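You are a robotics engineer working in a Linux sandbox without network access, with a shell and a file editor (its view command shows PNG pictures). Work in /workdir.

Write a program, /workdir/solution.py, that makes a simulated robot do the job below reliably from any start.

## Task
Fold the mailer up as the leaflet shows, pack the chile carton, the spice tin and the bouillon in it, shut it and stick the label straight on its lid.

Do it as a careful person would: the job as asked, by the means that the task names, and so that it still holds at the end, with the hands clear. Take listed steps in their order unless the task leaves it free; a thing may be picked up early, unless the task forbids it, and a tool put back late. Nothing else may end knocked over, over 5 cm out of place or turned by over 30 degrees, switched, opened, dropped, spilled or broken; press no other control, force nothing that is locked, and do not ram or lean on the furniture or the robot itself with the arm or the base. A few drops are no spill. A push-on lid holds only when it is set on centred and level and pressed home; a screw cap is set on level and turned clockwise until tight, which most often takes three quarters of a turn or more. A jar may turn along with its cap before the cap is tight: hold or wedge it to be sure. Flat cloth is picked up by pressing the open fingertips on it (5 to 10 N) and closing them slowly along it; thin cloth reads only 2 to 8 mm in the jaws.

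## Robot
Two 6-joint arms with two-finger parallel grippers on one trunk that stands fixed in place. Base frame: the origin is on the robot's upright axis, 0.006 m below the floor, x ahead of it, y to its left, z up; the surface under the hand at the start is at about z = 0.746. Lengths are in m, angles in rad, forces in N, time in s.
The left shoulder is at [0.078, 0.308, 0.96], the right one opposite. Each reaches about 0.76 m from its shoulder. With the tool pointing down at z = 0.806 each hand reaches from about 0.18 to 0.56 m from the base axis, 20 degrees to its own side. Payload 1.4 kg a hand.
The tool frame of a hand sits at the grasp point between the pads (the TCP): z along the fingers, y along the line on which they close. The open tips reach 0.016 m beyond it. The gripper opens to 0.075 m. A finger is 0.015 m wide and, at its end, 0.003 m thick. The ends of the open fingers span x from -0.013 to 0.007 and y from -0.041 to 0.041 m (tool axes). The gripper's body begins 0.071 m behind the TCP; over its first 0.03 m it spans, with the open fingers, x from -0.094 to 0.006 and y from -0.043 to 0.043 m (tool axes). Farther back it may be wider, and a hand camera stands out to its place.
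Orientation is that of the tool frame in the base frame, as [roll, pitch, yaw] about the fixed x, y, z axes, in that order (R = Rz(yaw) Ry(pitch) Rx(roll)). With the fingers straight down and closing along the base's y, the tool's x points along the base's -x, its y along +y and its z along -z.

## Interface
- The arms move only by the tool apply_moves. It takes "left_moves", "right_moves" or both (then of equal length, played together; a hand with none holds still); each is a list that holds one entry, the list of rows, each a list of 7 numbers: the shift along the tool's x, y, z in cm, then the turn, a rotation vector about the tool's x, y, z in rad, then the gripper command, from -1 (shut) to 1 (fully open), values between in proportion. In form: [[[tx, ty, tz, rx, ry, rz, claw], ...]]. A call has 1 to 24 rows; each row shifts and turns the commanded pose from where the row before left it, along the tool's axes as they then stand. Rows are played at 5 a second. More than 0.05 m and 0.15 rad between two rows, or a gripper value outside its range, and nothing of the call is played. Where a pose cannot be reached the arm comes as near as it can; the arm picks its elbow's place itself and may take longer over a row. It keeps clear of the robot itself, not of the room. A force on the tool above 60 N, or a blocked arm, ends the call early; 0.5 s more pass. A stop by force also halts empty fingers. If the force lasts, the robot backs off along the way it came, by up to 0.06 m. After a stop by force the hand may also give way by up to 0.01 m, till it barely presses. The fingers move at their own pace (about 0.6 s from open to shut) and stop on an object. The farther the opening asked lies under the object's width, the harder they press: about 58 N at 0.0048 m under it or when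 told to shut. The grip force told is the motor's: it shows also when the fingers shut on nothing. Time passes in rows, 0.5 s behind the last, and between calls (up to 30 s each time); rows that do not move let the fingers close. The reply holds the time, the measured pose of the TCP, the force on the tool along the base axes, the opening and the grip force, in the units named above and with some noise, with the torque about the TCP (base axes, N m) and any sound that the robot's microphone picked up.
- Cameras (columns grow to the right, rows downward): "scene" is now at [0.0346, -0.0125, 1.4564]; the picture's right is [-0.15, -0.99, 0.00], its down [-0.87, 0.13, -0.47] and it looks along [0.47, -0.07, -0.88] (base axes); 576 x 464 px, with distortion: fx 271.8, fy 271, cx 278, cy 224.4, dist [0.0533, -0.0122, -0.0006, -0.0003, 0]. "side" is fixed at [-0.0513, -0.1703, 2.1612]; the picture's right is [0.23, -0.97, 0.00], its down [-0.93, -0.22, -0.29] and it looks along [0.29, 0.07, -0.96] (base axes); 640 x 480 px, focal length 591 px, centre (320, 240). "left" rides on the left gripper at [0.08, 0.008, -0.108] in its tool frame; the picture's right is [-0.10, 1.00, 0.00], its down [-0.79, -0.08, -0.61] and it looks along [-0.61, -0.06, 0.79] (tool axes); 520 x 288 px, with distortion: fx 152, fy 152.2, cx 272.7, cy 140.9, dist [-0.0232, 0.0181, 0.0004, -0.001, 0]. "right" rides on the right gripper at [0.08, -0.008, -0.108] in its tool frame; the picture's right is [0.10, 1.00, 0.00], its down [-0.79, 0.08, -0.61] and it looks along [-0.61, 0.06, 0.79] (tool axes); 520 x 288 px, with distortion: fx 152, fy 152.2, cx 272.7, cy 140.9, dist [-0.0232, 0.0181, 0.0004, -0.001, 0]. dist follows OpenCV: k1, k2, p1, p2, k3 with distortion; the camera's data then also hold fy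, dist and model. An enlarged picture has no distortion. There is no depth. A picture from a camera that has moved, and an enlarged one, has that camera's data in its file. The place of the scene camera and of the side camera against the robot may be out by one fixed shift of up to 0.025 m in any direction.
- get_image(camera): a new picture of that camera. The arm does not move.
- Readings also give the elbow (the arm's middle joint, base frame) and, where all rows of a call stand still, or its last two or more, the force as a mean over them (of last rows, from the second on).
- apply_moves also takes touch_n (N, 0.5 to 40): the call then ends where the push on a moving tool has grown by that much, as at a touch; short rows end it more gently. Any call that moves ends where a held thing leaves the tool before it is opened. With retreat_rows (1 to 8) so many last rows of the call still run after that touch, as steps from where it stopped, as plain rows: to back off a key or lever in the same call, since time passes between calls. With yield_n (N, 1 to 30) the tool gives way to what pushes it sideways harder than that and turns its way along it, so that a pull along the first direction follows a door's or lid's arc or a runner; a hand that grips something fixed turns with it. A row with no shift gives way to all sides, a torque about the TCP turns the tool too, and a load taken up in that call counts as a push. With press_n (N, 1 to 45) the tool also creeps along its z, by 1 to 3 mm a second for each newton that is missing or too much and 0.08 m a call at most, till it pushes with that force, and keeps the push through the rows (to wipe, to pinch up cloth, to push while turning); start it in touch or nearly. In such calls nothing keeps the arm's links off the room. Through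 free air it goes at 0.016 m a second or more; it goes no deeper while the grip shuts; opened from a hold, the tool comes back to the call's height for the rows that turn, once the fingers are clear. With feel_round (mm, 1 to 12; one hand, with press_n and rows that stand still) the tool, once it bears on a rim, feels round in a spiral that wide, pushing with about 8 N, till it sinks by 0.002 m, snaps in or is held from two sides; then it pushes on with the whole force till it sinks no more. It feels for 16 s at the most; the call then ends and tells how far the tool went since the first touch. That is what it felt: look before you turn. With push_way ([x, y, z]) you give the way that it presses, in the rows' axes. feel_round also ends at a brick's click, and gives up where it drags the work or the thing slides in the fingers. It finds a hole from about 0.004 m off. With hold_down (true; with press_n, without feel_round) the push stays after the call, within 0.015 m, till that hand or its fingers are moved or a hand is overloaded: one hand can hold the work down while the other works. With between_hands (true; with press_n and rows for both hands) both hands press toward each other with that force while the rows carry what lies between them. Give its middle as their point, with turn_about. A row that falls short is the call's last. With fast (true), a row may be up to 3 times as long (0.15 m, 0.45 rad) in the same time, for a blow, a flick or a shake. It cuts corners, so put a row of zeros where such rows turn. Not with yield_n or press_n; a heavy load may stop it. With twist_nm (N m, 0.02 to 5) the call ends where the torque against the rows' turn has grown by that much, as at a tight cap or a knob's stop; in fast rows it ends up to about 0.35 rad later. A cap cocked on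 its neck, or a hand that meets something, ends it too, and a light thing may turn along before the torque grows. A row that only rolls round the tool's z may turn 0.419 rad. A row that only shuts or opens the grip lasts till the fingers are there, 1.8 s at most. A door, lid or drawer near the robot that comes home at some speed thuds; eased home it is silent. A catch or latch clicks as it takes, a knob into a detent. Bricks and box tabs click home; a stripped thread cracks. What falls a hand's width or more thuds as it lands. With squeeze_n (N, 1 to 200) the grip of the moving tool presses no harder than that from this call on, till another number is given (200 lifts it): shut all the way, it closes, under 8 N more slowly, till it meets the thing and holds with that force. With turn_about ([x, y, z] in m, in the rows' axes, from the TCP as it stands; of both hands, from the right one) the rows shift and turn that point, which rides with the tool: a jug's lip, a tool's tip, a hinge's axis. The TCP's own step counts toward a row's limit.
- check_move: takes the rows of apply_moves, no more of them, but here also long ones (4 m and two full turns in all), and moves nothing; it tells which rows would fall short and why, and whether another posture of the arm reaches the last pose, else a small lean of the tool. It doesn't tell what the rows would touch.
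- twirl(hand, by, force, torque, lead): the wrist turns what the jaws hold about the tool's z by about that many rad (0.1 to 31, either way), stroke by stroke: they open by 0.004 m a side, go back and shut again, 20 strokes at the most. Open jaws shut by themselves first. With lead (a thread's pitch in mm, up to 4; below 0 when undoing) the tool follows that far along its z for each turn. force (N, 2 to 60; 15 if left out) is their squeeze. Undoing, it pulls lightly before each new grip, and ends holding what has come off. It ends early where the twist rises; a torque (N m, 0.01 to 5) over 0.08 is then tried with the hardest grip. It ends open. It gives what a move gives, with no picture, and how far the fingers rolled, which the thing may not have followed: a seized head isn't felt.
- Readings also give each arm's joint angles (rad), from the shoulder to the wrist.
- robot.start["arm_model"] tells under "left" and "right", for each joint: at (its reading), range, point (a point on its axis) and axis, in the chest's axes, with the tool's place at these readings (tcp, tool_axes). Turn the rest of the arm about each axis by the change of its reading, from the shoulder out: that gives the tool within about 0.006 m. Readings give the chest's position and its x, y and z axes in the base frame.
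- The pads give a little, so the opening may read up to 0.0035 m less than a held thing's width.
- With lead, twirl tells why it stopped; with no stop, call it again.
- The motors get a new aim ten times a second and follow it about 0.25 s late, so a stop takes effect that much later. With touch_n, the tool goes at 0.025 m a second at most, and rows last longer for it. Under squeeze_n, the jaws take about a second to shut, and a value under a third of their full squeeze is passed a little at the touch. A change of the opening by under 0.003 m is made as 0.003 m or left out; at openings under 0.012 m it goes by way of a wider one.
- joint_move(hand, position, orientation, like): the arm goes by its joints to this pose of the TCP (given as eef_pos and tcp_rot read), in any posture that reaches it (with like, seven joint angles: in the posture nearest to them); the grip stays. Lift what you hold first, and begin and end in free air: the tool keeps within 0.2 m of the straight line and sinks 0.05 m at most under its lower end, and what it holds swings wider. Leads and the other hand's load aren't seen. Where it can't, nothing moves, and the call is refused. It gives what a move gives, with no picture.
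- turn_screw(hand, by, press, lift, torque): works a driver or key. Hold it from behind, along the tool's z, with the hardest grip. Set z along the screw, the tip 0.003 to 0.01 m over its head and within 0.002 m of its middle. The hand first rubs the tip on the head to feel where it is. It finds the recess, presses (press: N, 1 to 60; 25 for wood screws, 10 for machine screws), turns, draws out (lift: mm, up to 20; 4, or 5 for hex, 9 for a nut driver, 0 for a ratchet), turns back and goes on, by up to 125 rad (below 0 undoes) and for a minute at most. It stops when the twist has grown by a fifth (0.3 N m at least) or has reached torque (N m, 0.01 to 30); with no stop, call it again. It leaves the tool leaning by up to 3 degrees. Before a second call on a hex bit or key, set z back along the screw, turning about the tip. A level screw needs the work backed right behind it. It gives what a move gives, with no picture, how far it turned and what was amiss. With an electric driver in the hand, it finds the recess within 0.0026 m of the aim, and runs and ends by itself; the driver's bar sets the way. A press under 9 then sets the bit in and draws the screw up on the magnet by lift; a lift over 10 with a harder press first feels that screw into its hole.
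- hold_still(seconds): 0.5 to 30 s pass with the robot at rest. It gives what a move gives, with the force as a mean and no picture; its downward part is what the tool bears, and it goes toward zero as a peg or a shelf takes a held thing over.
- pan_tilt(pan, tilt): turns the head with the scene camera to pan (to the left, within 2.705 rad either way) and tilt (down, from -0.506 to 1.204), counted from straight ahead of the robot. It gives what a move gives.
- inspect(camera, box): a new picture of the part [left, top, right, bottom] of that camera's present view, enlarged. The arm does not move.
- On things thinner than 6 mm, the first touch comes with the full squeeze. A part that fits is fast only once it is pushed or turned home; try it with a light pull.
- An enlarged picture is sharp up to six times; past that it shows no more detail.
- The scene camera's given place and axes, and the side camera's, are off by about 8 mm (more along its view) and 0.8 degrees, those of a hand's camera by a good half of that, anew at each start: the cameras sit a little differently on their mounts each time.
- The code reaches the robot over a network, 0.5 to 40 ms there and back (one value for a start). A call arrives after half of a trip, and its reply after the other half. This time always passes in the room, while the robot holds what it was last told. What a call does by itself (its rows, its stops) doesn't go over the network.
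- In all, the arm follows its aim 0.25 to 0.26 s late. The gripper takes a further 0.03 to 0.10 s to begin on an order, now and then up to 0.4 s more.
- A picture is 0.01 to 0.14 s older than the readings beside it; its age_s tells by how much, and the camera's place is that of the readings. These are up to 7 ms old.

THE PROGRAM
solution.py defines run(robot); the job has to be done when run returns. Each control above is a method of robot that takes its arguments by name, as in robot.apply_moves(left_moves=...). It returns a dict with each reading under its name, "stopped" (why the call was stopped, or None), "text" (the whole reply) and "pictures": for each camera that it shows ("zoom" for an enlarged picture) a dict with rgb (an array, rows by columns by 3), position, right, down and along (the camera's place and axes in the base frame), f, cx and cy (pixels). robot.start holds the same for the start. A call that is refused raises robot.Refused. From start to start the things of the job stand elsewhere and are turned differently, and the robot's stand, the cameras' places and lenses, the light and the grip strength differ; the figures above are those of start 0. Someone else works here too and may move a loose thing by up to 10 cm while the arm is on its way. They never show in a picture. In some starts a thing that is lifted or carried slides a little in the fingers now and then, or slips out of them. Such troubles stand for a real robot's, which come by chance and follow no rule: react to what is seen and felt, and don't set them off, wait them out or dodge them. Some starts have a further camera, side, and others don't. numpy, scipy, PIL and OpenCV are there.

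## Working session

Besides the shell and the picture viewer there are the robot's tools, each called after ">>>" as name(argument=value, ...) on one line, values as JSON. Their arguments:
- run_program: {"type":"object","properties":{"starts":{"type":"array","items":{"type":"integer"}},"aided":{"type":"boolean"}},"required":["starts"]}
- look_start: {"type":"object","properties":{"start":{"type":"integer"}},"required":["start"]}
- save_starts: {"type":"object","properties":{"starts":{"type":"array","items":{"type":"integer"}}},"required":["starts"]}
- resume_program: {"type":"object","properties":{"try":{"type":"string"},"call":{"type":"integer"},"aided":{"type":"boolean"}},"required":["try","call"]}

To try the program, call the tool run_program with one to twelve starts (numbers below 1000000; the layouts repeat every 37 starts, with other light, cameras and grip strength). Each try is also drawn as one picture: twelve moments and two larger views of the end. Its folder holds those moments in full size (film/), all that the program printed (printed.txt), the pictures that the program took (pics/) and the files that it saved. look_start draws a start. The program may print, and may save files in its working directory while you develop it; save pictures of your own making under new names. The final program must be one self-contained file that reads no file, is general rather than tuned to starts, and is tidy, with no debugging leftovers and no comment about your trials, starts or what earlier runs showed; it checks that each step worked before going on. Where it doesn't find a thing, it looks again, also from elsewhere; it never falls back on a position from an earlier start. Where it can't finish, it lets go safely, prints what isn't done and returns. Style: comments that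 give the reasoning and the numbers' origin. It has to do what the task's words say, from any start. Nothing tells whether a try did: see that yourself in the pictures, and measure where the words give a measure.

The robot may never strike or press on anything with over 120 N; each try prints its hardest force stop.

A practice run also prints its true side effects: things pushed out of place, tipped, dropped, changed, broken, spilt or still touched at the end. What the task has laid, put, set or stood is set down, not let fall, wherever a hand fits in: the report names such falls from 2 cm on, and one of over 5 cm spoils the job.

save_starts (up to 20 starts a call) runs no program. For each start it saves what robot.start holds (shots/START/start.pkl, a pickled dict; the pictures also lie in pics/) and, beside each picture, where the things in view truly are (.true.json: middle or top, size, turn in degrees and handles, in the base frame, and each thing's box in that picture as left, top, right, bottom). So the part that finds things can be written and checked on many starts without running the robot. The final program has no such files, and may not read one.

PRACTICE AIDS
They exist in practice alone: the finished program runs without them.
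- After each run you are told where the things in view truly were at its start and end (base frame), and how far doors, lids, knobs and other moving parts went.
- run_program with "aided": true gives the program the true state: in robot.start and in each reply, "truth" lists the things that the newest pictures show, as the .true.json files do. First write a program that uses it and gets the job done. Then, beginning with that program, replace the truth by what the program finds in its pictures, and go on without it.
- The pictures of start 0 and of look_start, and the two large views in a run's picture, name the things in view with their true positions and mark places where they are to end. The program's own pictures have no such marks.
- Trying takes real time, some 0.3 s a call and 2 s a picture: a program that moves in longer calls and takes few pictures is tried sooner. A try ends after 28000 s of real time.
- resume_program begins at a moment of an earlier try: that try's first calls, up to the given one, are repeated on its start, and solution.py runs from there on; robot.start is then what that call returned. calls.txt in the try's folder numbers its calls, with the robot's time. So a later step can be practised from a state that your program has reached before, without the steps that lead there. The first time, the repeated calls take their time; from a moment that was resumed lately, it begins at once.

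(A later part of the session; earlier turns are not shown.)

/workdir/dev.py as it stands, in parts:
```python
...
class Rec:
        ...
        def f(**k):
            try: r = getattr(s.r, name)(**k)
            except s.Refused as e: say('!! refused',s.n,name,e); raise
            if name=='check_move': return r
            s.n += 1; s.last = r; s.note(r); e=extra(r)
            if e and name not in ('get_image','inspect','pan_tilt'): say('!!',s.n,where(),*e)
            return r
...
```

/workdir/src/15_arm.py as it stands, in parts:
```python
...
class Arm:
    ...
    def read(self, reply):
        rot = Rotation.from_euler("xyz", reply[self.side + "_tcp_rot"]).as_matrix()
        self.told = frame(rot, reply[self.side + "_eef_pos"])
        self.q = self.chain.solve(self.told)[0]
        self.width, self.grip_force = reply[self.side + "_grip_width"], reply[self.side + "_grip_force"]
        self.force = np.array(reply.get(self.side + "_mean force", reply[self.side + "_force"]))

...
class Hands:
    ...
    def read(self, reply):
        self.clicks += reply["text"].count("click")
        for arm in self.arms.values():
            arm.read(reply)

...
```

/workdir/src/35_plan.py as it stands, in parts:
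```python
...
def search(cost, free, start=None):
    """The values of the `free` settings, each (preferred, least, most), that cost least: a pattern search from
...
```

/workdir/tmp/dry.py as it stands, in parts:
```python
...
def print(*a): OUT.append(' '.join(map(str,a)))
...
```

```bash
cd /workdir && awk '/^[0-9]+ /{n=$1} / go /{g=1} g' runs/089_start49/log.txt | grep -v "recheck\|look \|^plan\|insist" | sed 's/ |$//' | cut -c1-90 | head -62
```

```text
341 go l-34,-114,1 e-3,-4,3 f1,-1,8
342 go l-34,-111,3 e-1,0,2 f0,-4,-2 w37.0/2
343 go l-34,-111,5 e10,17,8 f0,0,-1
344 go l-34,-112,2 e-2,-1,2 f-1,-2,9 | MAI383,144,733/-80/0
345 go l-34,-109,2 e0,-1,2 f0,-7,5 w37.2/3
346 go l-34,-109,2 e0,-1,2 f-1,-6,2 w37.2/2
347 go l-34,-109,2 e0,-1,2 f-2,-6,3 w37.2/3
348 go l-34,-109,2 e0,-1,2 f0,-7,2 w37.2/3
349 go l-34,-109,2 e0,-1,2 f-1,-6,2 w37.2/3
350 push_along l-34,-109,8 e0,-2,1 f1,-4,-1 w37.2/2
351 push_along l-34,-107,18 e1,-4,-2 f0,-7,-4 w37.4/3 | F8
352 push_along l-34,-107,18 e0,-4,-1 f0,-8,-4 w37.4/4
353 push_along l-34,-107,18 e1,-4,0 f0,-9,-4 w37.4/4
354 push_along l-34,-99,32 e23,37,27 f0,0,-1 | F0.0
>> While trying to fold the front wall: the finger has slipped off.
382 hold r0,28,3 e-3,-2,2 f3,-5,2 | MAI383,145,733/-80/0
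383 hold r0,28,3 e-1,-10,-14 f-1,3,27
385 attempt travel | MAI383,144,733/-80/0
386 go l-30,-115,1 e-2,-4,3 f0,-1,6
387 go l-30,-111,3 e1,0,2 f0,-4,0
388 go l-30,-111,5 e11,17,8 f0,0,-1
389 go l-30,-112,2 e-1,-2,2 f0,-1,5
390 go l-30,-109,2 e1,-1,2 f-1,-7,3 w37.2/3
391 go l-30,-109,2 e1,-1,2 f-1,-6,0 w37.2/2
392 go l-30,-109,2 e1,-1,2 f-1,-7,0 w37.2/2
393 go l-30,-109,2 e1,-1,2 f-1,-6,0 w37.2/2
394 go l-30,-109,2 e1,-1,3 f0,-7,0 w37.2/2 | F1.0
395 push_along l-30,-109,8 e1,-2,2 f1,-4,-2 w37.2/3
396 push_along l-30,-107,19 e17,25,18 f0,-2,-2 | F-0.0
>> While trying to fold the front wall: the finger has slipped off.
424 hold r0,28,3 e-5,-1,2 f2,-3,2
425 hold r0,28,3 e-3,-10,-16 f-1,2,27 | MAI383,145,733/-80/0
428 go l-30,-116,1 e-3,-5,3 f1,-1,6
429 go l-30,-111,3 e2,0,3 f1,-5,1 w37.0/2 | MAI383,144,733/-80/0
430 go l-30,-111,6 e10,15,8 f1,0,-2
431 go l-30,-112,2 e-1,-2,2 f0,0,6
432 go l-30,-109,2 e1,-2,2 f-2,-6,3 w37.2/2
433 go l-30,-109,2 e1,-1,2 f-1,-7,3 w37.2/2
434 go l-30,-109,2 e1,-1,2 f-2,-8,0 w37.2/2
435 go l-30,-109,2 e1,-1,2 f-1,-6,0 w37.2/3
436 go l-30,-109,2 e1,-1,2 f1,-7,0 w37.2/3
437 push_along l-30,-109,8 e1,-2,3 f1,-3,-2 w37.2/2 | F2.5
438 push_along l-30,-107,19 e18,24,19 f0,-1,-2 | F-0.0
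>> While trying to fold the front wall: the finger has slipped off.
466 hold r0,28,3 e-7,4,8 f-1,0,1
467 hold r0,28,3 e-4,-8,-11 f-1,3,26
470 go l-34,-117,1 e-2,-6,3 f0,-1,7
471 go l-34,-111,3 e4,0,2 f-1,-5,2 w37.0/2
472 go l-34,-111,5 e11,13,8 f0,-1,0
473 go l-34,-112,2 e0,-6,2 f0,0,6
474 go l-34,-109,2 e4,-2,2 f-1,-6,2 w37.2/2
475 go l-34,-109,2 e4,-1,2 f-1,-6,1 w37.2/2
476 go l-34,-109,2 e4,-1,3 f-1,-6,0 w37.2/3
477 go l-34,-109,2 e4,-1,3 f-1,-6,0 w37.2/3
478 go l-34,-109,2 e4,-1,4 f-1,-6,0 w37.2/3 | F1.2
479 push_along l-34,-109,8 e4,-2,4 f1,-3,-2 w37.2/2 | F3.5
480 push_along l-34,-109,8 e4,-2,4 f1,-4,-2 w37.2/2
481 push_along l-34,-109,8 e4,-2,4 f1,-5,-1 w37.2/3
482 push_along l-34,-107,18 e20,28,23 f0,-2,-2 | F0.0
>> While trying to fold the front wall: the finger has slipped off.
510 hold r0,28,3 e-8,2,8 f1,-1,2
511 hold r0,28,3 e-4,-11,-14 f-2,3,27
```

```bash
cd /workdir; cat > tmp/fw2.py <<'E'
import glob,re,sys
for d in sorted(glob.glob('runs/08[579]_start*')):
    L=open(d+'/log.txt').read().split('\n'); out=[]; cur=None
    for l in L:
        if 'front_wall' in l and l.startswith(('[','==')): break
        m=re.match(r'\d+ (go|push_along|play|hold) [lr](-?\d+),(-?\d+),(-?\d+) e(-?\d+),(-?\d+),(-?\d+) f(-?\d+),(-?\d+),(-?\d+)',l)
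        if not m:
            if 'blank_tipping' in l or 'start_back' in l: break
            continue
        v=list(map(int,m.groups()[1:])); F=re.search(r' F(-?[\d.]+)',l)
        if m[1]=='hold': cur=None
        if m[1]=='go':
            if cur is None: cur=[f"T{v[8]}"]; out.append(cur); z0=v[2]+v[5]; ph=0; y0=v[1]; zs=None; continue
            if ph==0 and zs is None: zs=v[2]
            if ph==0 and v[2]!=zs: ph=1; cur.append(s)
            if ph==1 and v[2]<zs: ph=2; cur.append('>F'+(F[1] if F else '?'))
            s=f"{v[2]+v[5]-z0}/{v[8]}"+('!' if v[4]>8 else '')
            if ph==1: cur.append(s+(f"F{F[1]}" if F else ''))
        if m[1]=='play' and cur and F: cur.append('='+F[1])
    print(d[5:].replace('_start','/'),' | '.join(' '.join(c) for c in out)[:190])
E
python3 tmp/fw2.py; sed -n '/^class Edge/,/^def /p' src/48_slide.py
```

```text
085/2 T8 1/6 3/-2 >F? | T8 1/6 3/-1 >F? | T7 2/1 4/-3 5/-4F1.7 6/-3F2.8 >F1.3 =85
085/24 T6 1/2 2/-1 2/-2 5/-3F1.9 >F? =87
085/25 T9 0/8 2/-3 >F? | T9 0/7 2/-2 >F? | T9 0/6 3/-3F1.4 >F? | T11 0/7 2/-2 >F? | T10 0/8 3/-3 >F? | T9 0/7 9/-1! >F?
085/26 T6 1/2 0/-2 2/-2F1.4 4/-2F2.7 >F1.1 =86
085/28 T8 0/4 1/0 1/-2 3/-4F1.9 >F? =87
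085/29 T8 1/3 2/-2 4/-3F1.8 >F? =87
085/30 T4 0/1 1/-2 1/-2 3/-2F1.4 4/-3F2.5 >F1.3 =86
085/32 T7 1/1 2/-2 3/-3F1.1 4/-3F2.6 >F1.2 =87
085/33 T18 0/10 2/-1 >F? | T14 0/14 3/-2F1.3 >F? =87
085/35 T7 1/3 2/-1 3/-2F1.4 3/-2 >F? =85
085/36 T6 1/2 2/-3 3/-3F1.9 >F? =86
085/4 T8 1/2 2/-4F1.2 2/-2 3/-3F2.2 4/-3F3.3 >F1.1 =88
087/25 T9 2/1 2/-3F1.4 3/-3 4/-3F2.6 >F1.1 =85
087/35 T7 1/3 2/-2 3/-2F1.4 4/-3F2.5 >F1.2 =85
087/38 T6 1/1 2/-2 2/0 3/-3F1.2 3/-2 >F? =85
087/39 T7 2/1 2/-2 4/-3F1.8 5/-2F2.9 >F1.3
087/4 T8 1/2 1/-2 2/-3 4/-3F2.4 >F1.3 =86
087/43 T6 0/1 0/-1 2/-1F1.5 4/-3F3.2 >F1.3 =86
087/50 T6 1/1 2/0 2/-2 3/-2F1.3 4/-3 >F? =84
087/54 T4 0/2 0/-2 3/-3F2.9 >F-0.0 =87
087/62 T12 1/3 1/-3 3/-3F2.3 >F1.2 =14
087/63 T6 1/0 2/-2 3/-2 3/-4F1.7 4/-3 4/-3 >F? =86
087/68 T7 1/3 2/-1 3/-3F1.4 3/-3 4/-4 >F? =86
087/70 T12 1/1 3/-4F1.3 4/-4F2.7 >F1.3 =34
089/100 T7 0/2 0/-2 2/-3F1.1 2/-2 3/-3F2.4 >F1.2 =84
089/25 T11 1/3 2/-2 4/-2F2.5 >F1.2 =48
089/40 T6 1/2 1/-2 2/-2 3/-3F1.0 4/-3F2.5 >F1.2 =86
089/42 T6 1/0 1/-2 2/-4F2.1 >F? =86
089/44 T6 2/-1 3/0 3/-1 4/-3F1.3 4/-3 5/-3F3.3 >F1.2 =86
089/45 T9 2/0 1/-3 4/-3F2.6 >F1.0 =16
089/46 T6 0/2 2/-2 2/-2 3/-3F1.5 >F?
089/47 T6 1/1 2/-2 3/-1F1.1 4/-2F2.9 >F1.2 =86
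089/48 T7 1/3 1/-1 1/-2 3/-3F2.1 >F? =87
089/49 T8 1/-2 9/-1! >F? | T6 1/0 9/-1! >F? | T6 2/1 10/-2! >F? | T7 1/2 9/0! >F? | T6 2/1 9/-2! >F? | T5 3/2 12/-2! >F?
089/68 T6 0/2 0/-1 1/-3 2/-3F1.8 >F?
089/70 T11 1/2 4/-2F2.2 4/-3 >F1.1 =36
class Edge:
    """A place on a free edge of the flat blank. `inward` is square to the edge, `camera` runs along it.
    The hand is open by `fork` mm and leans outward by `ramp` degrees, so that only its outer finger touches;
    it may also lean along the edge."""

    def __init__(self, mailer, at, inward, camera, fork=34, ramp=12, lean=0):
        self.mailer, self.at, self.inward, self.camera = mailer, np.append(at, 0), unit(inward), unit(camera)
        self.fork, self.ramp, self.lean = fork, ramp, lean
        self.pad = -np.sign(np.cross(-EZ, self.camera) @ self.inward) * fork / 2      # the outer finger's tool y

    def step(self, inset, rise, push=(0, 0), ramp=None, lean=0, rows=3, folds=None):
        """The outer finger's tip so far in from the edge and so high, pushing inward and upward."""
        axes = (turn(np.cross(-EZ, self.inward), (ramp or self.ramp) * DEG) @ turn(np.cross(EZ, self.camera), (self.lean + lean) * DEG)
                @ pointing(-EZ, self.camera))
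        pose = self.mailer.hand(self.at + inset * self.inward + rise * EZ, axes, (0, self.pad, 0))
        return Step(pose, self.mailer.way(push[0] * self.inward + push[1] * EZ), self.fork * MM, rows, folds)


def mirrored(places):
```

```bash
cd /workdir && wc -l src/*.py && cat src/45_move.py
```

```text
   131 src/10_kin.py
   239 src/15_arm.py
   142 src/20_see.py
   127 src/25_blank.py
    95 src/30_mailer.py
   180 src/35_plan.py
   186 src/40_eyes.py
   211 src/45_move.py
   217 src/47_job.py
    97 src/48_slide.py
   224 src/49_packs.py
   133 src/49_place.py
   446 src/50_fold.py
   178 src/60_lid.py
   190 src/65_label.py
    17 src/70_run.py
  2813 total
# ------------------------------------------------------------ planned moves

NO_PUSH = np.zeros(3)


def is_firm(push):
    return push is not None and np.linalg.norm(push) > 5


def moved(steps, shift):
    return [Step(shifted(step.pose, shift), step.push, step.opening, step.rows, step.folds) for step in steps]


class Manoeuvre:
    """Steps for one arm that depend on some settings, each (preferred, least, most), which planning may vary."""

    def __init__(self, arm, make, touch={}, **free):
        self.arm, self.make, self.touch, self.free = arm, make, touch, free
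        self.settings, self.performed = None, False

    def steps(self):
        return self.make(**self.settings)


class Mover:
    """Plans and plays moves that keep clear of the room and of the other arm."""

    def __init__(self, hands, room):
        self.hands, self.room, self.mailer = hands, room, room.mailer
        self.left, self.right = hands.left, hands.right
        self.steadying = None       # the arm that last held the mailer for the other

    def other(self, arm):
        return self.left if arm is self.right else self.right

    def balls_of(self, arm, steps=None):
        """The balls that cover an arm along some steps, or else as it stands: in its true and in its commanded postures."""
        states = [(arm.roughly(step.pose)[0], step.push) for step in steps or ()] or [(arm.aim, arm.push)]
        real, commanded = [q for q, _ in states], [q + arm.lead_for(q, push) for q, push in states if is_firm(push)]
        return [np.reshape([arm_balls(arm, q) for q in postures], (-1, len(BALL_RADII), 3)) for postures in (real, commanded)]

    def strains(self, arm, steps, touch={}, beside=None):
        """The worst strains along some steps. `beside` are steps that the other arm takes meanwhile or later."""
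        other, opening, worst = self.other(arm), (arm.claw + 1) * 0.0375, {}
        others = self.balls_of(other, beside)
        swept = [flap for step in beside or () if step.folds for flap in raised_flaps(self.mailer, step.folds)]
        for step in steps:
            opening = opening if step.opening is None else step.opening
            q, margin = arm.roughly(step.pose)
            flaps = raised_flaps(self.mailer, step.folds) + (swept if step is steps[-1] else [])
            strains = self.room.strains(arm, step.pose, q, opening, flaps, others, touch)
            if is_firm(step.push):
                # The robot checks its commanded posture, which under a firm push is well off the true one.
                strains |= self.room.body_strains(arm_balls(arm, q + arm.lead_for(q, step.push)), others, real=False)
            for name, strain in (strains | {"reach": 150 * max(0.12 - margin, 0)}).items():
                worst[name] = max(worst.get(name, 0), strain)
        return worst

    def plan(self, manoeuvre, beside=None):
        """Choose a manoeuvre's settings; gives the strain that is left."""
        def cost(settings):
            return sum(self.strains(manoeuvre.arm, manoeuvre.make(**settings), manoeuvre.touch, beside).values())

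        manoeuvre.settings = search(cost, manoeuvre.free, manoeuvre.settings)
        return cost(manoeuvre.settings)

    def easiest(self, manoeuvres):
        strains = {manoeuvre: self.plan(manoeuvre) for manoeuvre in manoeuvres}
        best = min(strains, key=lambda manoeuvre: strains[manoeuvre] + reluctance(manoeuvre.free, manoeuvre.settings))
        return strains[best], best

    def steps_for(self, manoeuvre, beside=None):
        self.plan(manoeuvre, beside)
        return manoeuvre.steps()

    def rest_pose(self, arm):
        return frame(pointing(-EZ, -EX), (0.3, -arm.sign * 0.36, self.room.table + 0.2))

    def way_strains(self, arm, postures, opening):
        """The strains all along a way through some postures."""
        flaps, others = raised_flaps(self.mailer), self.balls_of(self.other(arm))
        passed = [q for a, b in zip(postures, postures[1:]) for q in np.linspace(a, b, int(np.abs(b - a).max() / 0.06) + 2)]
        poses = [arm.chain.pose(q + arm.offsets) @ TIP for q in passed]
        lowest = min(poses[0][2, 3], poses[-1][2, 3], self.room.table + 0.04) - 5 * MM
        return np.array([max(lowest - pose[2, 3], 0) / MM + sum(self.room.strains(arm, pose, q, opening, flaps, others, load=arm.load).values())
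                         for pose, q in zip(poses, passed)])

    def clear_way(self, arm, pose, opening):
        """The postures to pass on the way to a pose. Plain ways are tried first, then ways over random places near
        both ends, and then the best one is varied, till no part of it is tighter than its ends."""
        def allowed(q):
            return np.clip(q, *(arm.chain.limits + (0.12, -0.12)).T)

        def aside(at, back=0.09, shift=(0, 0, 0)):
            return allowed(arm.roughly(shifted(at @ frame(pos=-back * EZ), shift))[0])

        def anywhere(at):
            return aside(at, random.uniform(0, 0.12), random.uniform((-0.08, -0.1, 0), (0.03, 0.1, 0.12)))

        def ways():
            over = [aside(end, 0, (max(here[2, 3], pose[2, 3]) + 0.025 - end[2, 3]) * EZ) for end in (here, pose)]
            yield from ([], over, [aside(pose)], [aside(here)], [aside(here), aside(pose)], [aside(here), home, aside(pose)])
            yield from ([anywhere(here), *[home][:count % 2], anywhere(pose)] for count in range(20))
            yield from ([allowed(q + random.normal(0, 0.15, 6) * (random.random() < 0.6)) for q in best or [home]] for _ in range(80))

        here, home, random = arm.goal, arm.roughly(self.rest_pose(arm))[0], np.random.default_rng(0)
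        least, best = np.inf, None
        for way in (way for way in ways() if all(arm.chain.solve(arm.chain.pose(q))[1] > 0.05 for q in way)):
            strains = self.way_strains(arm, [arm.aim, *way, arm.roughly(pose)[0]], opening)
            if np.all(strains < 2 + np.maximum(np.minimum.accumulate(strains), np.minimum.accumulate(strains[::-1])[::-1])):
                return way
            if strains @ strains + 5 * len(strains) < least:
                least, best = strains @ strains + 5 * len(strains), way
        return best

    def travel(self, arm, pose, opening=None, rest=0):
        """Go through free air to a pose."""
        way, arm.trim = self.clear_way(arm, pose, max(arm.width, (arm.claw + 1) * 0.0375, opening or 0)), np.zeros(6)
        self.move(arm, [Step(via, opening=opening) for via in (*map(arm.true_pose, way), pose)], pace=0.04, by_joints=True, rest=rest)

    def reach(self, arm, step):
        self.travel(arm, step.pose, step.opening, rest=1)
        if np.linalg.norm(arm.pose[:3, 3] - arm.goal[:3, 3]) > 0.015:
            raise Trouble(f"something is in the {arm.side} hand's way")

    def parked(self, arm):
        return np.allclose(arm.goal, self.rest_pose(arm), atol=0.03)

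    def park(self, *arms):
        for arm in arms:
            if not self.parked(arm):
                self.travel(arm, self.rest_pose(arm), rest=2)

    def let_go(self, arm):
        eased, lifted = Step(arm.goal, NO_PUSH, rows=3), Step(shifted(arm.goal, (0.085 if arm.holding else 0.03) * EZ), rows=2)
        if arm.holding:
            self.release(arm, [eased, Step(arm.goal, opening=arm.width + 0.028, rows=4)])
        self.hands.move({arm: [eased, lifted]}, rest=0)

    def withdraw(self, *arms):
        """Let go and park; a hand that holds the mailer down goes last. An arm that is stopped tries again after the other."""
        for arm in 3 * sorted(arms, key=lambda arm: arm is self.steadying):
            if not self.parked(arm):
                self.let_go(arm)
                with suppress(Trouble):
                    self.park(arm)
        if not all(map(self.parked, arms)):
            raise Trouble("the arms cannot get clear")

    def move_both(self, paths, **options):
        if min(arm.roughly(step.pose)[1] for arm, steps in paths.items() for step in steps) < -0.08:
            raise Trouble("that is out of reach")
        stopped = self.hands.move(paths, **options)
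        if stopped:
            self.room.caution += 5 * MM * ("meet" in stopped or "reach" in stopped)
            raise Trouble(stopped)

    def move(self, arm, steps, **options):
        self.move_both({arm: steps}, **options)

    def rub(self, steps):
        """Take one step with card sliding between the fingers, which the robot takes for a lost load and stops."""
        for _ in range(4):
            try:
                return self.move_both({arm: [step] for arm, step in steps.items()})
            except Trouble as trouble:
                if "left the tool" not in str(trouble):
                    raise

    def bear_on(self, steps, ways, leads):
        """Take a step with one or both arms against springs of uncertain force. The arms are soft, so each aims
        ahead by its lead; that grows here as long as the hand is found off along one of its ways."""
        for _ in range(4):
            self.rub({arm: moved([step], leads.setdefault(arm, np.zeros(3)))[0] for arm, step in steps.items()})
            short = {arm: ways[arm] @ (step.pose - arm.pose)[:3, 3] for arm, step in steps.items()}
            off = [arm for arm in steps if np.abs(short[arm]).max() > 2.8 * MM]
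            if not off:
                break
            for arm in off:     # correcting all of it would make the joints hunt
                leads[arm] = np.clip(leads[arm] + 0.7 * np.clip(short[arm], -9 * MM, 9 * MM) @ ways[arm], -0.028, 0.028)
        for step in steps.values():
            self.mailer.angles |= step.folds or {}

    def perform(self, manoeuvre):
        first, *steps = self.steps_for(manoeuvre)
        self.reach(manoeuvre.arm, first)
        self.move(manoeuvre.arm, steps, rest=0)
        manoeuvre.performed = True
        self.park(manoeuvre.arm)

    def grip(self, arm, force):
        arm.claw, arm.holding = -1.0, True
        self.move(arm, [Step(arm.goal, rows=5)], squeeze_n=force)

    def clasp(self, arm, force):
        """Grip gently. The fingers then shut slowly, and come to press about 4 N harder than told."""
        width = np.inf
        while arm.width < width - 0.5 * MM:
            width = arm.width
            self.grip(arm, force)

    def release(self, arm, steps):
        """Open the fingers, and only then lift the limit on their squeeze, which makes them slow and inexact."""
        self.hands.move({arm: steps}, rest=0)
        self.hands.move({arm: Step(arm.goal)}, rest=0, squeeze_n=200)
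        arm.holding = False

    def wait(self, seconds):
        self.hands.robot.hold_still(seconds=seconds)
```

```bash
cd /workdir && cat src/49_packs.py
```

```text
# -------------------------------------------------------- handling the packs

def pack_grip(pack, back, skew=0):
    """The hand's pose in a pack's frame: it leans back along the pack, with the fingertips 6 mm over the table."""
    return frame(turn(EZ, skew * DEG) @ turn(EY, back * DEG) @ pointing(-EZ, EX), (0, 0, 6 * MM - pack.half[2]))


def is_on_edge(pack):
    return bool(pack.half[2] > pack.half[1])


def pack_pick(job, name, back, skew):
    """The easiest way to pick up a pack, with the fingers up to `skew` degrees askew: its strain and the manoeuvre."""
    pack = job.room.things[name]

    def pick(arm, end):
        def make(back, skew, opening):
            at = pack.pose @ pack_grip(pack, back, end + skew)
            return [Step(shifted(at, 0.045 * EZ), opening=opening), Step(at, rows=4), Step(shifted(at, 0.025 * EZ), rows=3)]

        return Manoeuvre(arm, make, {name: 40}, back=back, skew=(0, -skew, skew), opening=(0.075, 2 * pack.half[1] + 0.016, 0.075))

    return (np.inf, None) if is_on_edge(pack) else job.easiest(pick(arm, end) for arm in (job.left, job.right) for end in (0, 180))


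@contextmanager
def picked_up(job, name, pick):
    """Take a pack, and give the hand's pose against it. After trouble on the way it is put back, if it is still held."""
    arm, pack = pick.arm, job.room.things[name]
    above, at, lifted = pick.steps()
    job.travel(arm, above.pose, above.opening, rest=2)
    if job.has_moved(name, arm):
        raise Trouble(f"the {name} has moved")
    # Going down reverses some joints, which shifts the hand: so it settles only just over the pack.
    job.move(arm, [Step(shifted(at.pose, 0.02 * EZ), rows=2)])
    job.hands.settle(arm, within=2 * MM)
    job.move(arm, [at])
    job.clasp(arm, 6 if name == "spice tin" else 1.5)       # a carton may give from 9 N on
    if abs(arm.width - 2 * pack.half[1]) > 0.008:
        raise Trouble(f"the fingers have missed the {name}")
    del job.room.things[name]
    try:
        job.move(arm, [lifted])
        arm.load = carry(inverse(at.pose) @ pack.pose, np.sign(BALL) * (pack.half + 6 * MM))
        yield pack_grip(pack, pick.settings["back"], pick.settings["skew"])
    except Trouble:
        job.hands.move({arm: Step(arm.goal, rows=5)})
        if arm.grip_force > 1 and arm.pose[2, 3] > at.pose[2, 3] + 0.01:
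            job.travel(arm, above.pose)
            job.move(arm, [at])
        raise
    finally:
        arm.load = NO_LOAD


def bare_table(job, arm):
    """A test for points: do all lie on bare table? That is as pale as it is round the mailer; the floor is darker."""
    def test(points):
        return np.any([view.sample(view.project(points)[None], light) > 0.8 for view, light in seen], axis=0).all()

    seen = []
    for view in (job.eyes.view(), job.eyes.view(arm)):
        light = soft(view.rgb.min(-1)) * view.open
        around = view.sample(view.project(carry(job.mailer.pose, EDGE_POINTS + 0.03 * EDGE_NORMALS))[None], light)
        seen.append((view, light / max(np.percentile(around, 80), 0.75)))
    return test


def is_handy(job, arm, name, pose):
    return sum(job.strains(arm, [Step(shifted(pose, 0.045 * EZ), opening=0.075), Step(pose)], {name: 200}).values()) < 4


def free_spots(job, name, arm, keep_out):
    """Poses on the table for a pack, the nearest first; those from which an arm could not pack it come last."""
    pack, is_bare = job.room.things[name], bare_table(job, arm)
    others = np.vstack([keep_out, *(carry(thing.pose, np.sign(BALL) * (thing.half + 0.02))
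                                    for other, thing in job.room.things.items() if other != name)]) * (1, 1, 0)
    places = [(*(arm.chain.points[0, :2] + polar(reach, heading)), yaw) for heading in range(-60, 61, 5) for reach in np.arange(0.26, 0.57, 0.02)
              for yaw in (*np.radians(heading + np.array([180, 150, 210])), place_of(pack.pose)[2])]
    for handy, place in product((True, False), sorted(places, key=lambda place: np.linalg.norm(place[:2] - pack.pose[:2, 3]))):
        spot = Block(on_table(*place, job.room.table + pack.half[2]), 2 * pack.half)
        if (spot.distance(others + spot.pose[2, 3] * EZ).min() > 0.022 and is_bare(carry(spot.pose, CUBE[::2] * pack.half))
                and is_handy(job, arm, name, spot.pose @ pack_grip(pack, 29)) == handy):
            yield spot.pose


def shove(job, name):
    """Push a pack that no hand can take toward the middle of a hand's reach, with the shut fingers. One that is on edge topples."""
    pack = job.room.things[name]

    def push(arm):
        radial = (pack.pose[:3, 3] - arm.chain.points[0]) * (1, 1, 0)
        wanted = 0.38 * unit(unit(radial) + 0.5 * EX) - radial
        # Pushed square on the middle of a side, it goes straight.
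        way, half = max(((sign * pack.pose[:3, i], pack.half[i]) for i in range(is_on_edge(pack), 2) for sign in (1, -1)), key=lambda side: side[0] @ wanted)

        def make(gap, out, back, spin):
            rot, behind = turn(EZ, -np.pi / 2) @ leaning(arm, out, back, spin), pack.pose[:3, 3] - half * way + (pack.half[2] - 0.008) * EZ
            return [Step(frame(rot, behind + along * way + up * EZ), None, 0, rows) for along, up, rows in (
                (-gap, 0.04, 1), (-gap, 0, 4), (0.06, 0, 12), (0.04, 0.04, 3))]

        return Manoeuvre(arm, make, {name: 200}, gap=(0.03, 0.01, 0.03), out=(0, -60, 60), back=(0, -50, 62), spin=(0, -120, 120))

    job.perform(job.easiest(push(arm) for arm in (job.left, job.right))[1])


def draw_along(job, name, shift):
    """Draw a pack along in the box with the shut fingers pressed on its top, while the other hand holds the far side wall down."""
    def make(out, back, spin):
        def at(share, up, force=0):
            rot = job.mailer.pose[:3, :3] @ leaning(arm, out, back, spin)
            return Step(frame(rot, pack.pose[:3, 3] + share * shift + (pack.half[2] + up) * EZ), -force * EZ, 0, 4)

        return [at(0.5, 0.075), at(0, 0.01), at(0, 0, 2), at(1, 0, 2), at(1, 0.01), at(1, 0.075)]

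    pack = job.room.things[name]
    arm, job.steadying = (job.left, job.right) if in_mailer(job, name)[0].mean() < 0 else (job.right, job.left)
    steps = job.steps_for(Manoeuvre(arm, make, dict.fromkeys(PACKS, 30), out=(15, -20, 40), back=(15, 0, 46), spin=(20, -40, 100)))
    wall = -100 * arm.sign
    pressing((wall, wall - 1, wall + 1), (0, -40, 20), 12, height=63)(job, job.steadying, steps)
    job.reach(arm, steps[0])
    job.move(arm, steps[1:3])
    job.bear_on({arm: steps[3]}, {arm: np.eye(3)[:2]}, {})
    pack.pose = shifted(pack.pose, shift)
    job.move(arm, steps[4:], rest=0)


def set_aside(job, name, keep_out):
    """Move a pack to where it is clear of some points and handy for packing; or at least toward that."""
    pack = job.room.things[name]
    strain, pick = pack_pick(job, name, (15, -30, 45), 10)
    if strain > 12:
        return shove(job, name)
    arm, grip = pick.arm, pack_grip(pack, pick.settings["back"], pick.settings["skew"])
    blank = carry(job.mailer.pose, footprint(job.mailer))       # with an awkward grip, only a halfway place may be in reach
    ways = (spot @ frame(turn(EZ, end)) @ grip for points in (keep_out, blank) for spot in free_spots(job, name, arm, points) for end in (0, np.pi))
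    down = next((pose for pose in ways if is_handy(job, arm, name, pose)), None)
    if down is None:
        return shove(job, name)
    with picked_up(job, name, pick):
        job.travel(arm, shifted(down, 0.025 * EZ))
        job.move(arm, [Step(shifted(down, -MM * EZ), rows=5)])
    job.room.things[name] = Block(down @ inverse(grip), 2 * pack.half)
    job.withdraw(arm)


# Where each pack is to lie (mm along the mailer's x): side by side, a fingertip apart, and 10 mm clear of where
# the lid's wings come down.
PACK_PLACES = {"chile carton": -53, "spice tin": -1, "bouillon": 55}


def in_mailer(job, name):
    """A pack's corners: their x, y and z (mm) in the mailer's frame."""
    return carry(inverse(job.mailer.pose), job.room.things[name].corners()).T / MM


def overhang(job, name):
    """How many mm a pack reaches from its own place into that of the next."""
    return in_mailer(job, name)[0].max() - PACK_PLACES[name] - PACKS[name][1] / 2 / MM


def pack_lowering(job, arm, x, size, grip):
    def make(lean):
        def at(x, z):
            """The fingers are thick at the height of the rim: beside a wall they lean away from it."""
            tilt = -np.sign(x) * lean * DEG
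            middle = (x * MM, 3 * MM, z * MM + (CARD + size[2] + size[1] * abs(tilt)) / 2)
            return job.mailer.pose @ frame(turn(EY, tilt) @ turn(EZ, -np.pi / 2), middle) @ grip

        aside = 9 * (abs(x) < 20)
        return [Step(at(0.9 * x + aside / 2, 80)), Step(at(x + aside, 32)), Step(at(x + aside, 4), rows=3), Step(at(x, 3), rows=2),
                Step(at(x, -1), rows=2), Step(at(x, -1), opening=size[1] + 0.005, rows=3),
                Step(at(0.9 * x, 24), rows=3), Step(at(0.5 * x, 90))]

    return Manoeuvre(arm, make, dict.fromkeys(PACKS, 60), lean=(0, 0, 16))


def put_in(job, name, x):
    # The hand leans back, or the fingers' slanting edge would meet the open lid.
    strain, pick = pack_pick(job, name, (29, 26, 46), 6)
    if strain > 12:
        middle = job.room.things[name].pose[:3, 3]
        if job.mailer.encloses(middle):      # but it lies too near a wall
            return draw_along(job, name, (carry(job.mailer.pose, x * MM * EX) - middle) * (1, 1, 0))
        return set_aside(job, name, around(job.mailer.corners(), 0.04))
    arm, size = pick.arm, 2 * job.room.things[name].half
    with picked_up(job, name, pick) as grip:
        job.travel(arm, job.steps_for(pack_lowering(job, arm, x, size, grip))[0].pose, rest=2)
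        job.look()
        # It may have slid between the fingers on the way.
        match, held = fit_pack(job.eyes.view(arm), name, Block(arm.pose @ inverse(grip), size), free=(0, 4))
        if match > 0.7:
            grip = shifted(grip, -(grip @ inverse(arm.pose) @ held)[0, 3] * EX)
        steps = job.steps_for(pack_lowering(job, arm, x, size, grip))
        job.move(arm, steps[:2])
        job.hands.settle(arm, within=1.5 * MM)
        job.move(arm, steps[2:3], rest=0)
        if arm.pose[2, 3] > arm.goal[2, 3] + 8 * MM:
            job.room_lacking = min(job.room_lacking + 3, 8)
            raise Trouble(f"the {name} has come down on something")
        job.bear_on({arm: steps[3]}, {arm: job.mailer.pose[:3, :1].T}, leads := {})
        down, opened = moved(steps[4:6], leads[arm])
        job.move(arm, [down])
    job.release(arm, opened)
    job.room.things[name] = Block(steps[4].pose @ inverse(grip), size)
    job.room.things[name].pose[:3, :3] = turn(EZ, place_of(job.mailer.pose)[2] - np.pi / 2)
    job.move(arm, steps[6:], rest=0)


def is_packed(job, name):
    """Whether a pack lies clear of the lid's wings and of its tuck flap, and leaves room for the next."""
    job.find(name)
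    x, y, _ = in_mailer(job, name)
    return x.min() > -89 and overhang(job, name) < 11 and -62 < y.min() and y.max() < 68


def packing(job):
    making_room(job)
    for name in 2 * list(PACKS):      # twice, as one may have pushed another
        insist(job, f"pack the {name}", lambda: is_packed(job, name), lambda: put_in(job, name, PACK_PLACES[name] + job.room_lacking), tries=7)
        job.room_lacking = 0.7 * max(overhang(job, name), 0)
    job.hiding = [carry(inverse(job.mailer.pose), job.room.things.pop(name).corners(3 * MM)) for name in PACKS]
```

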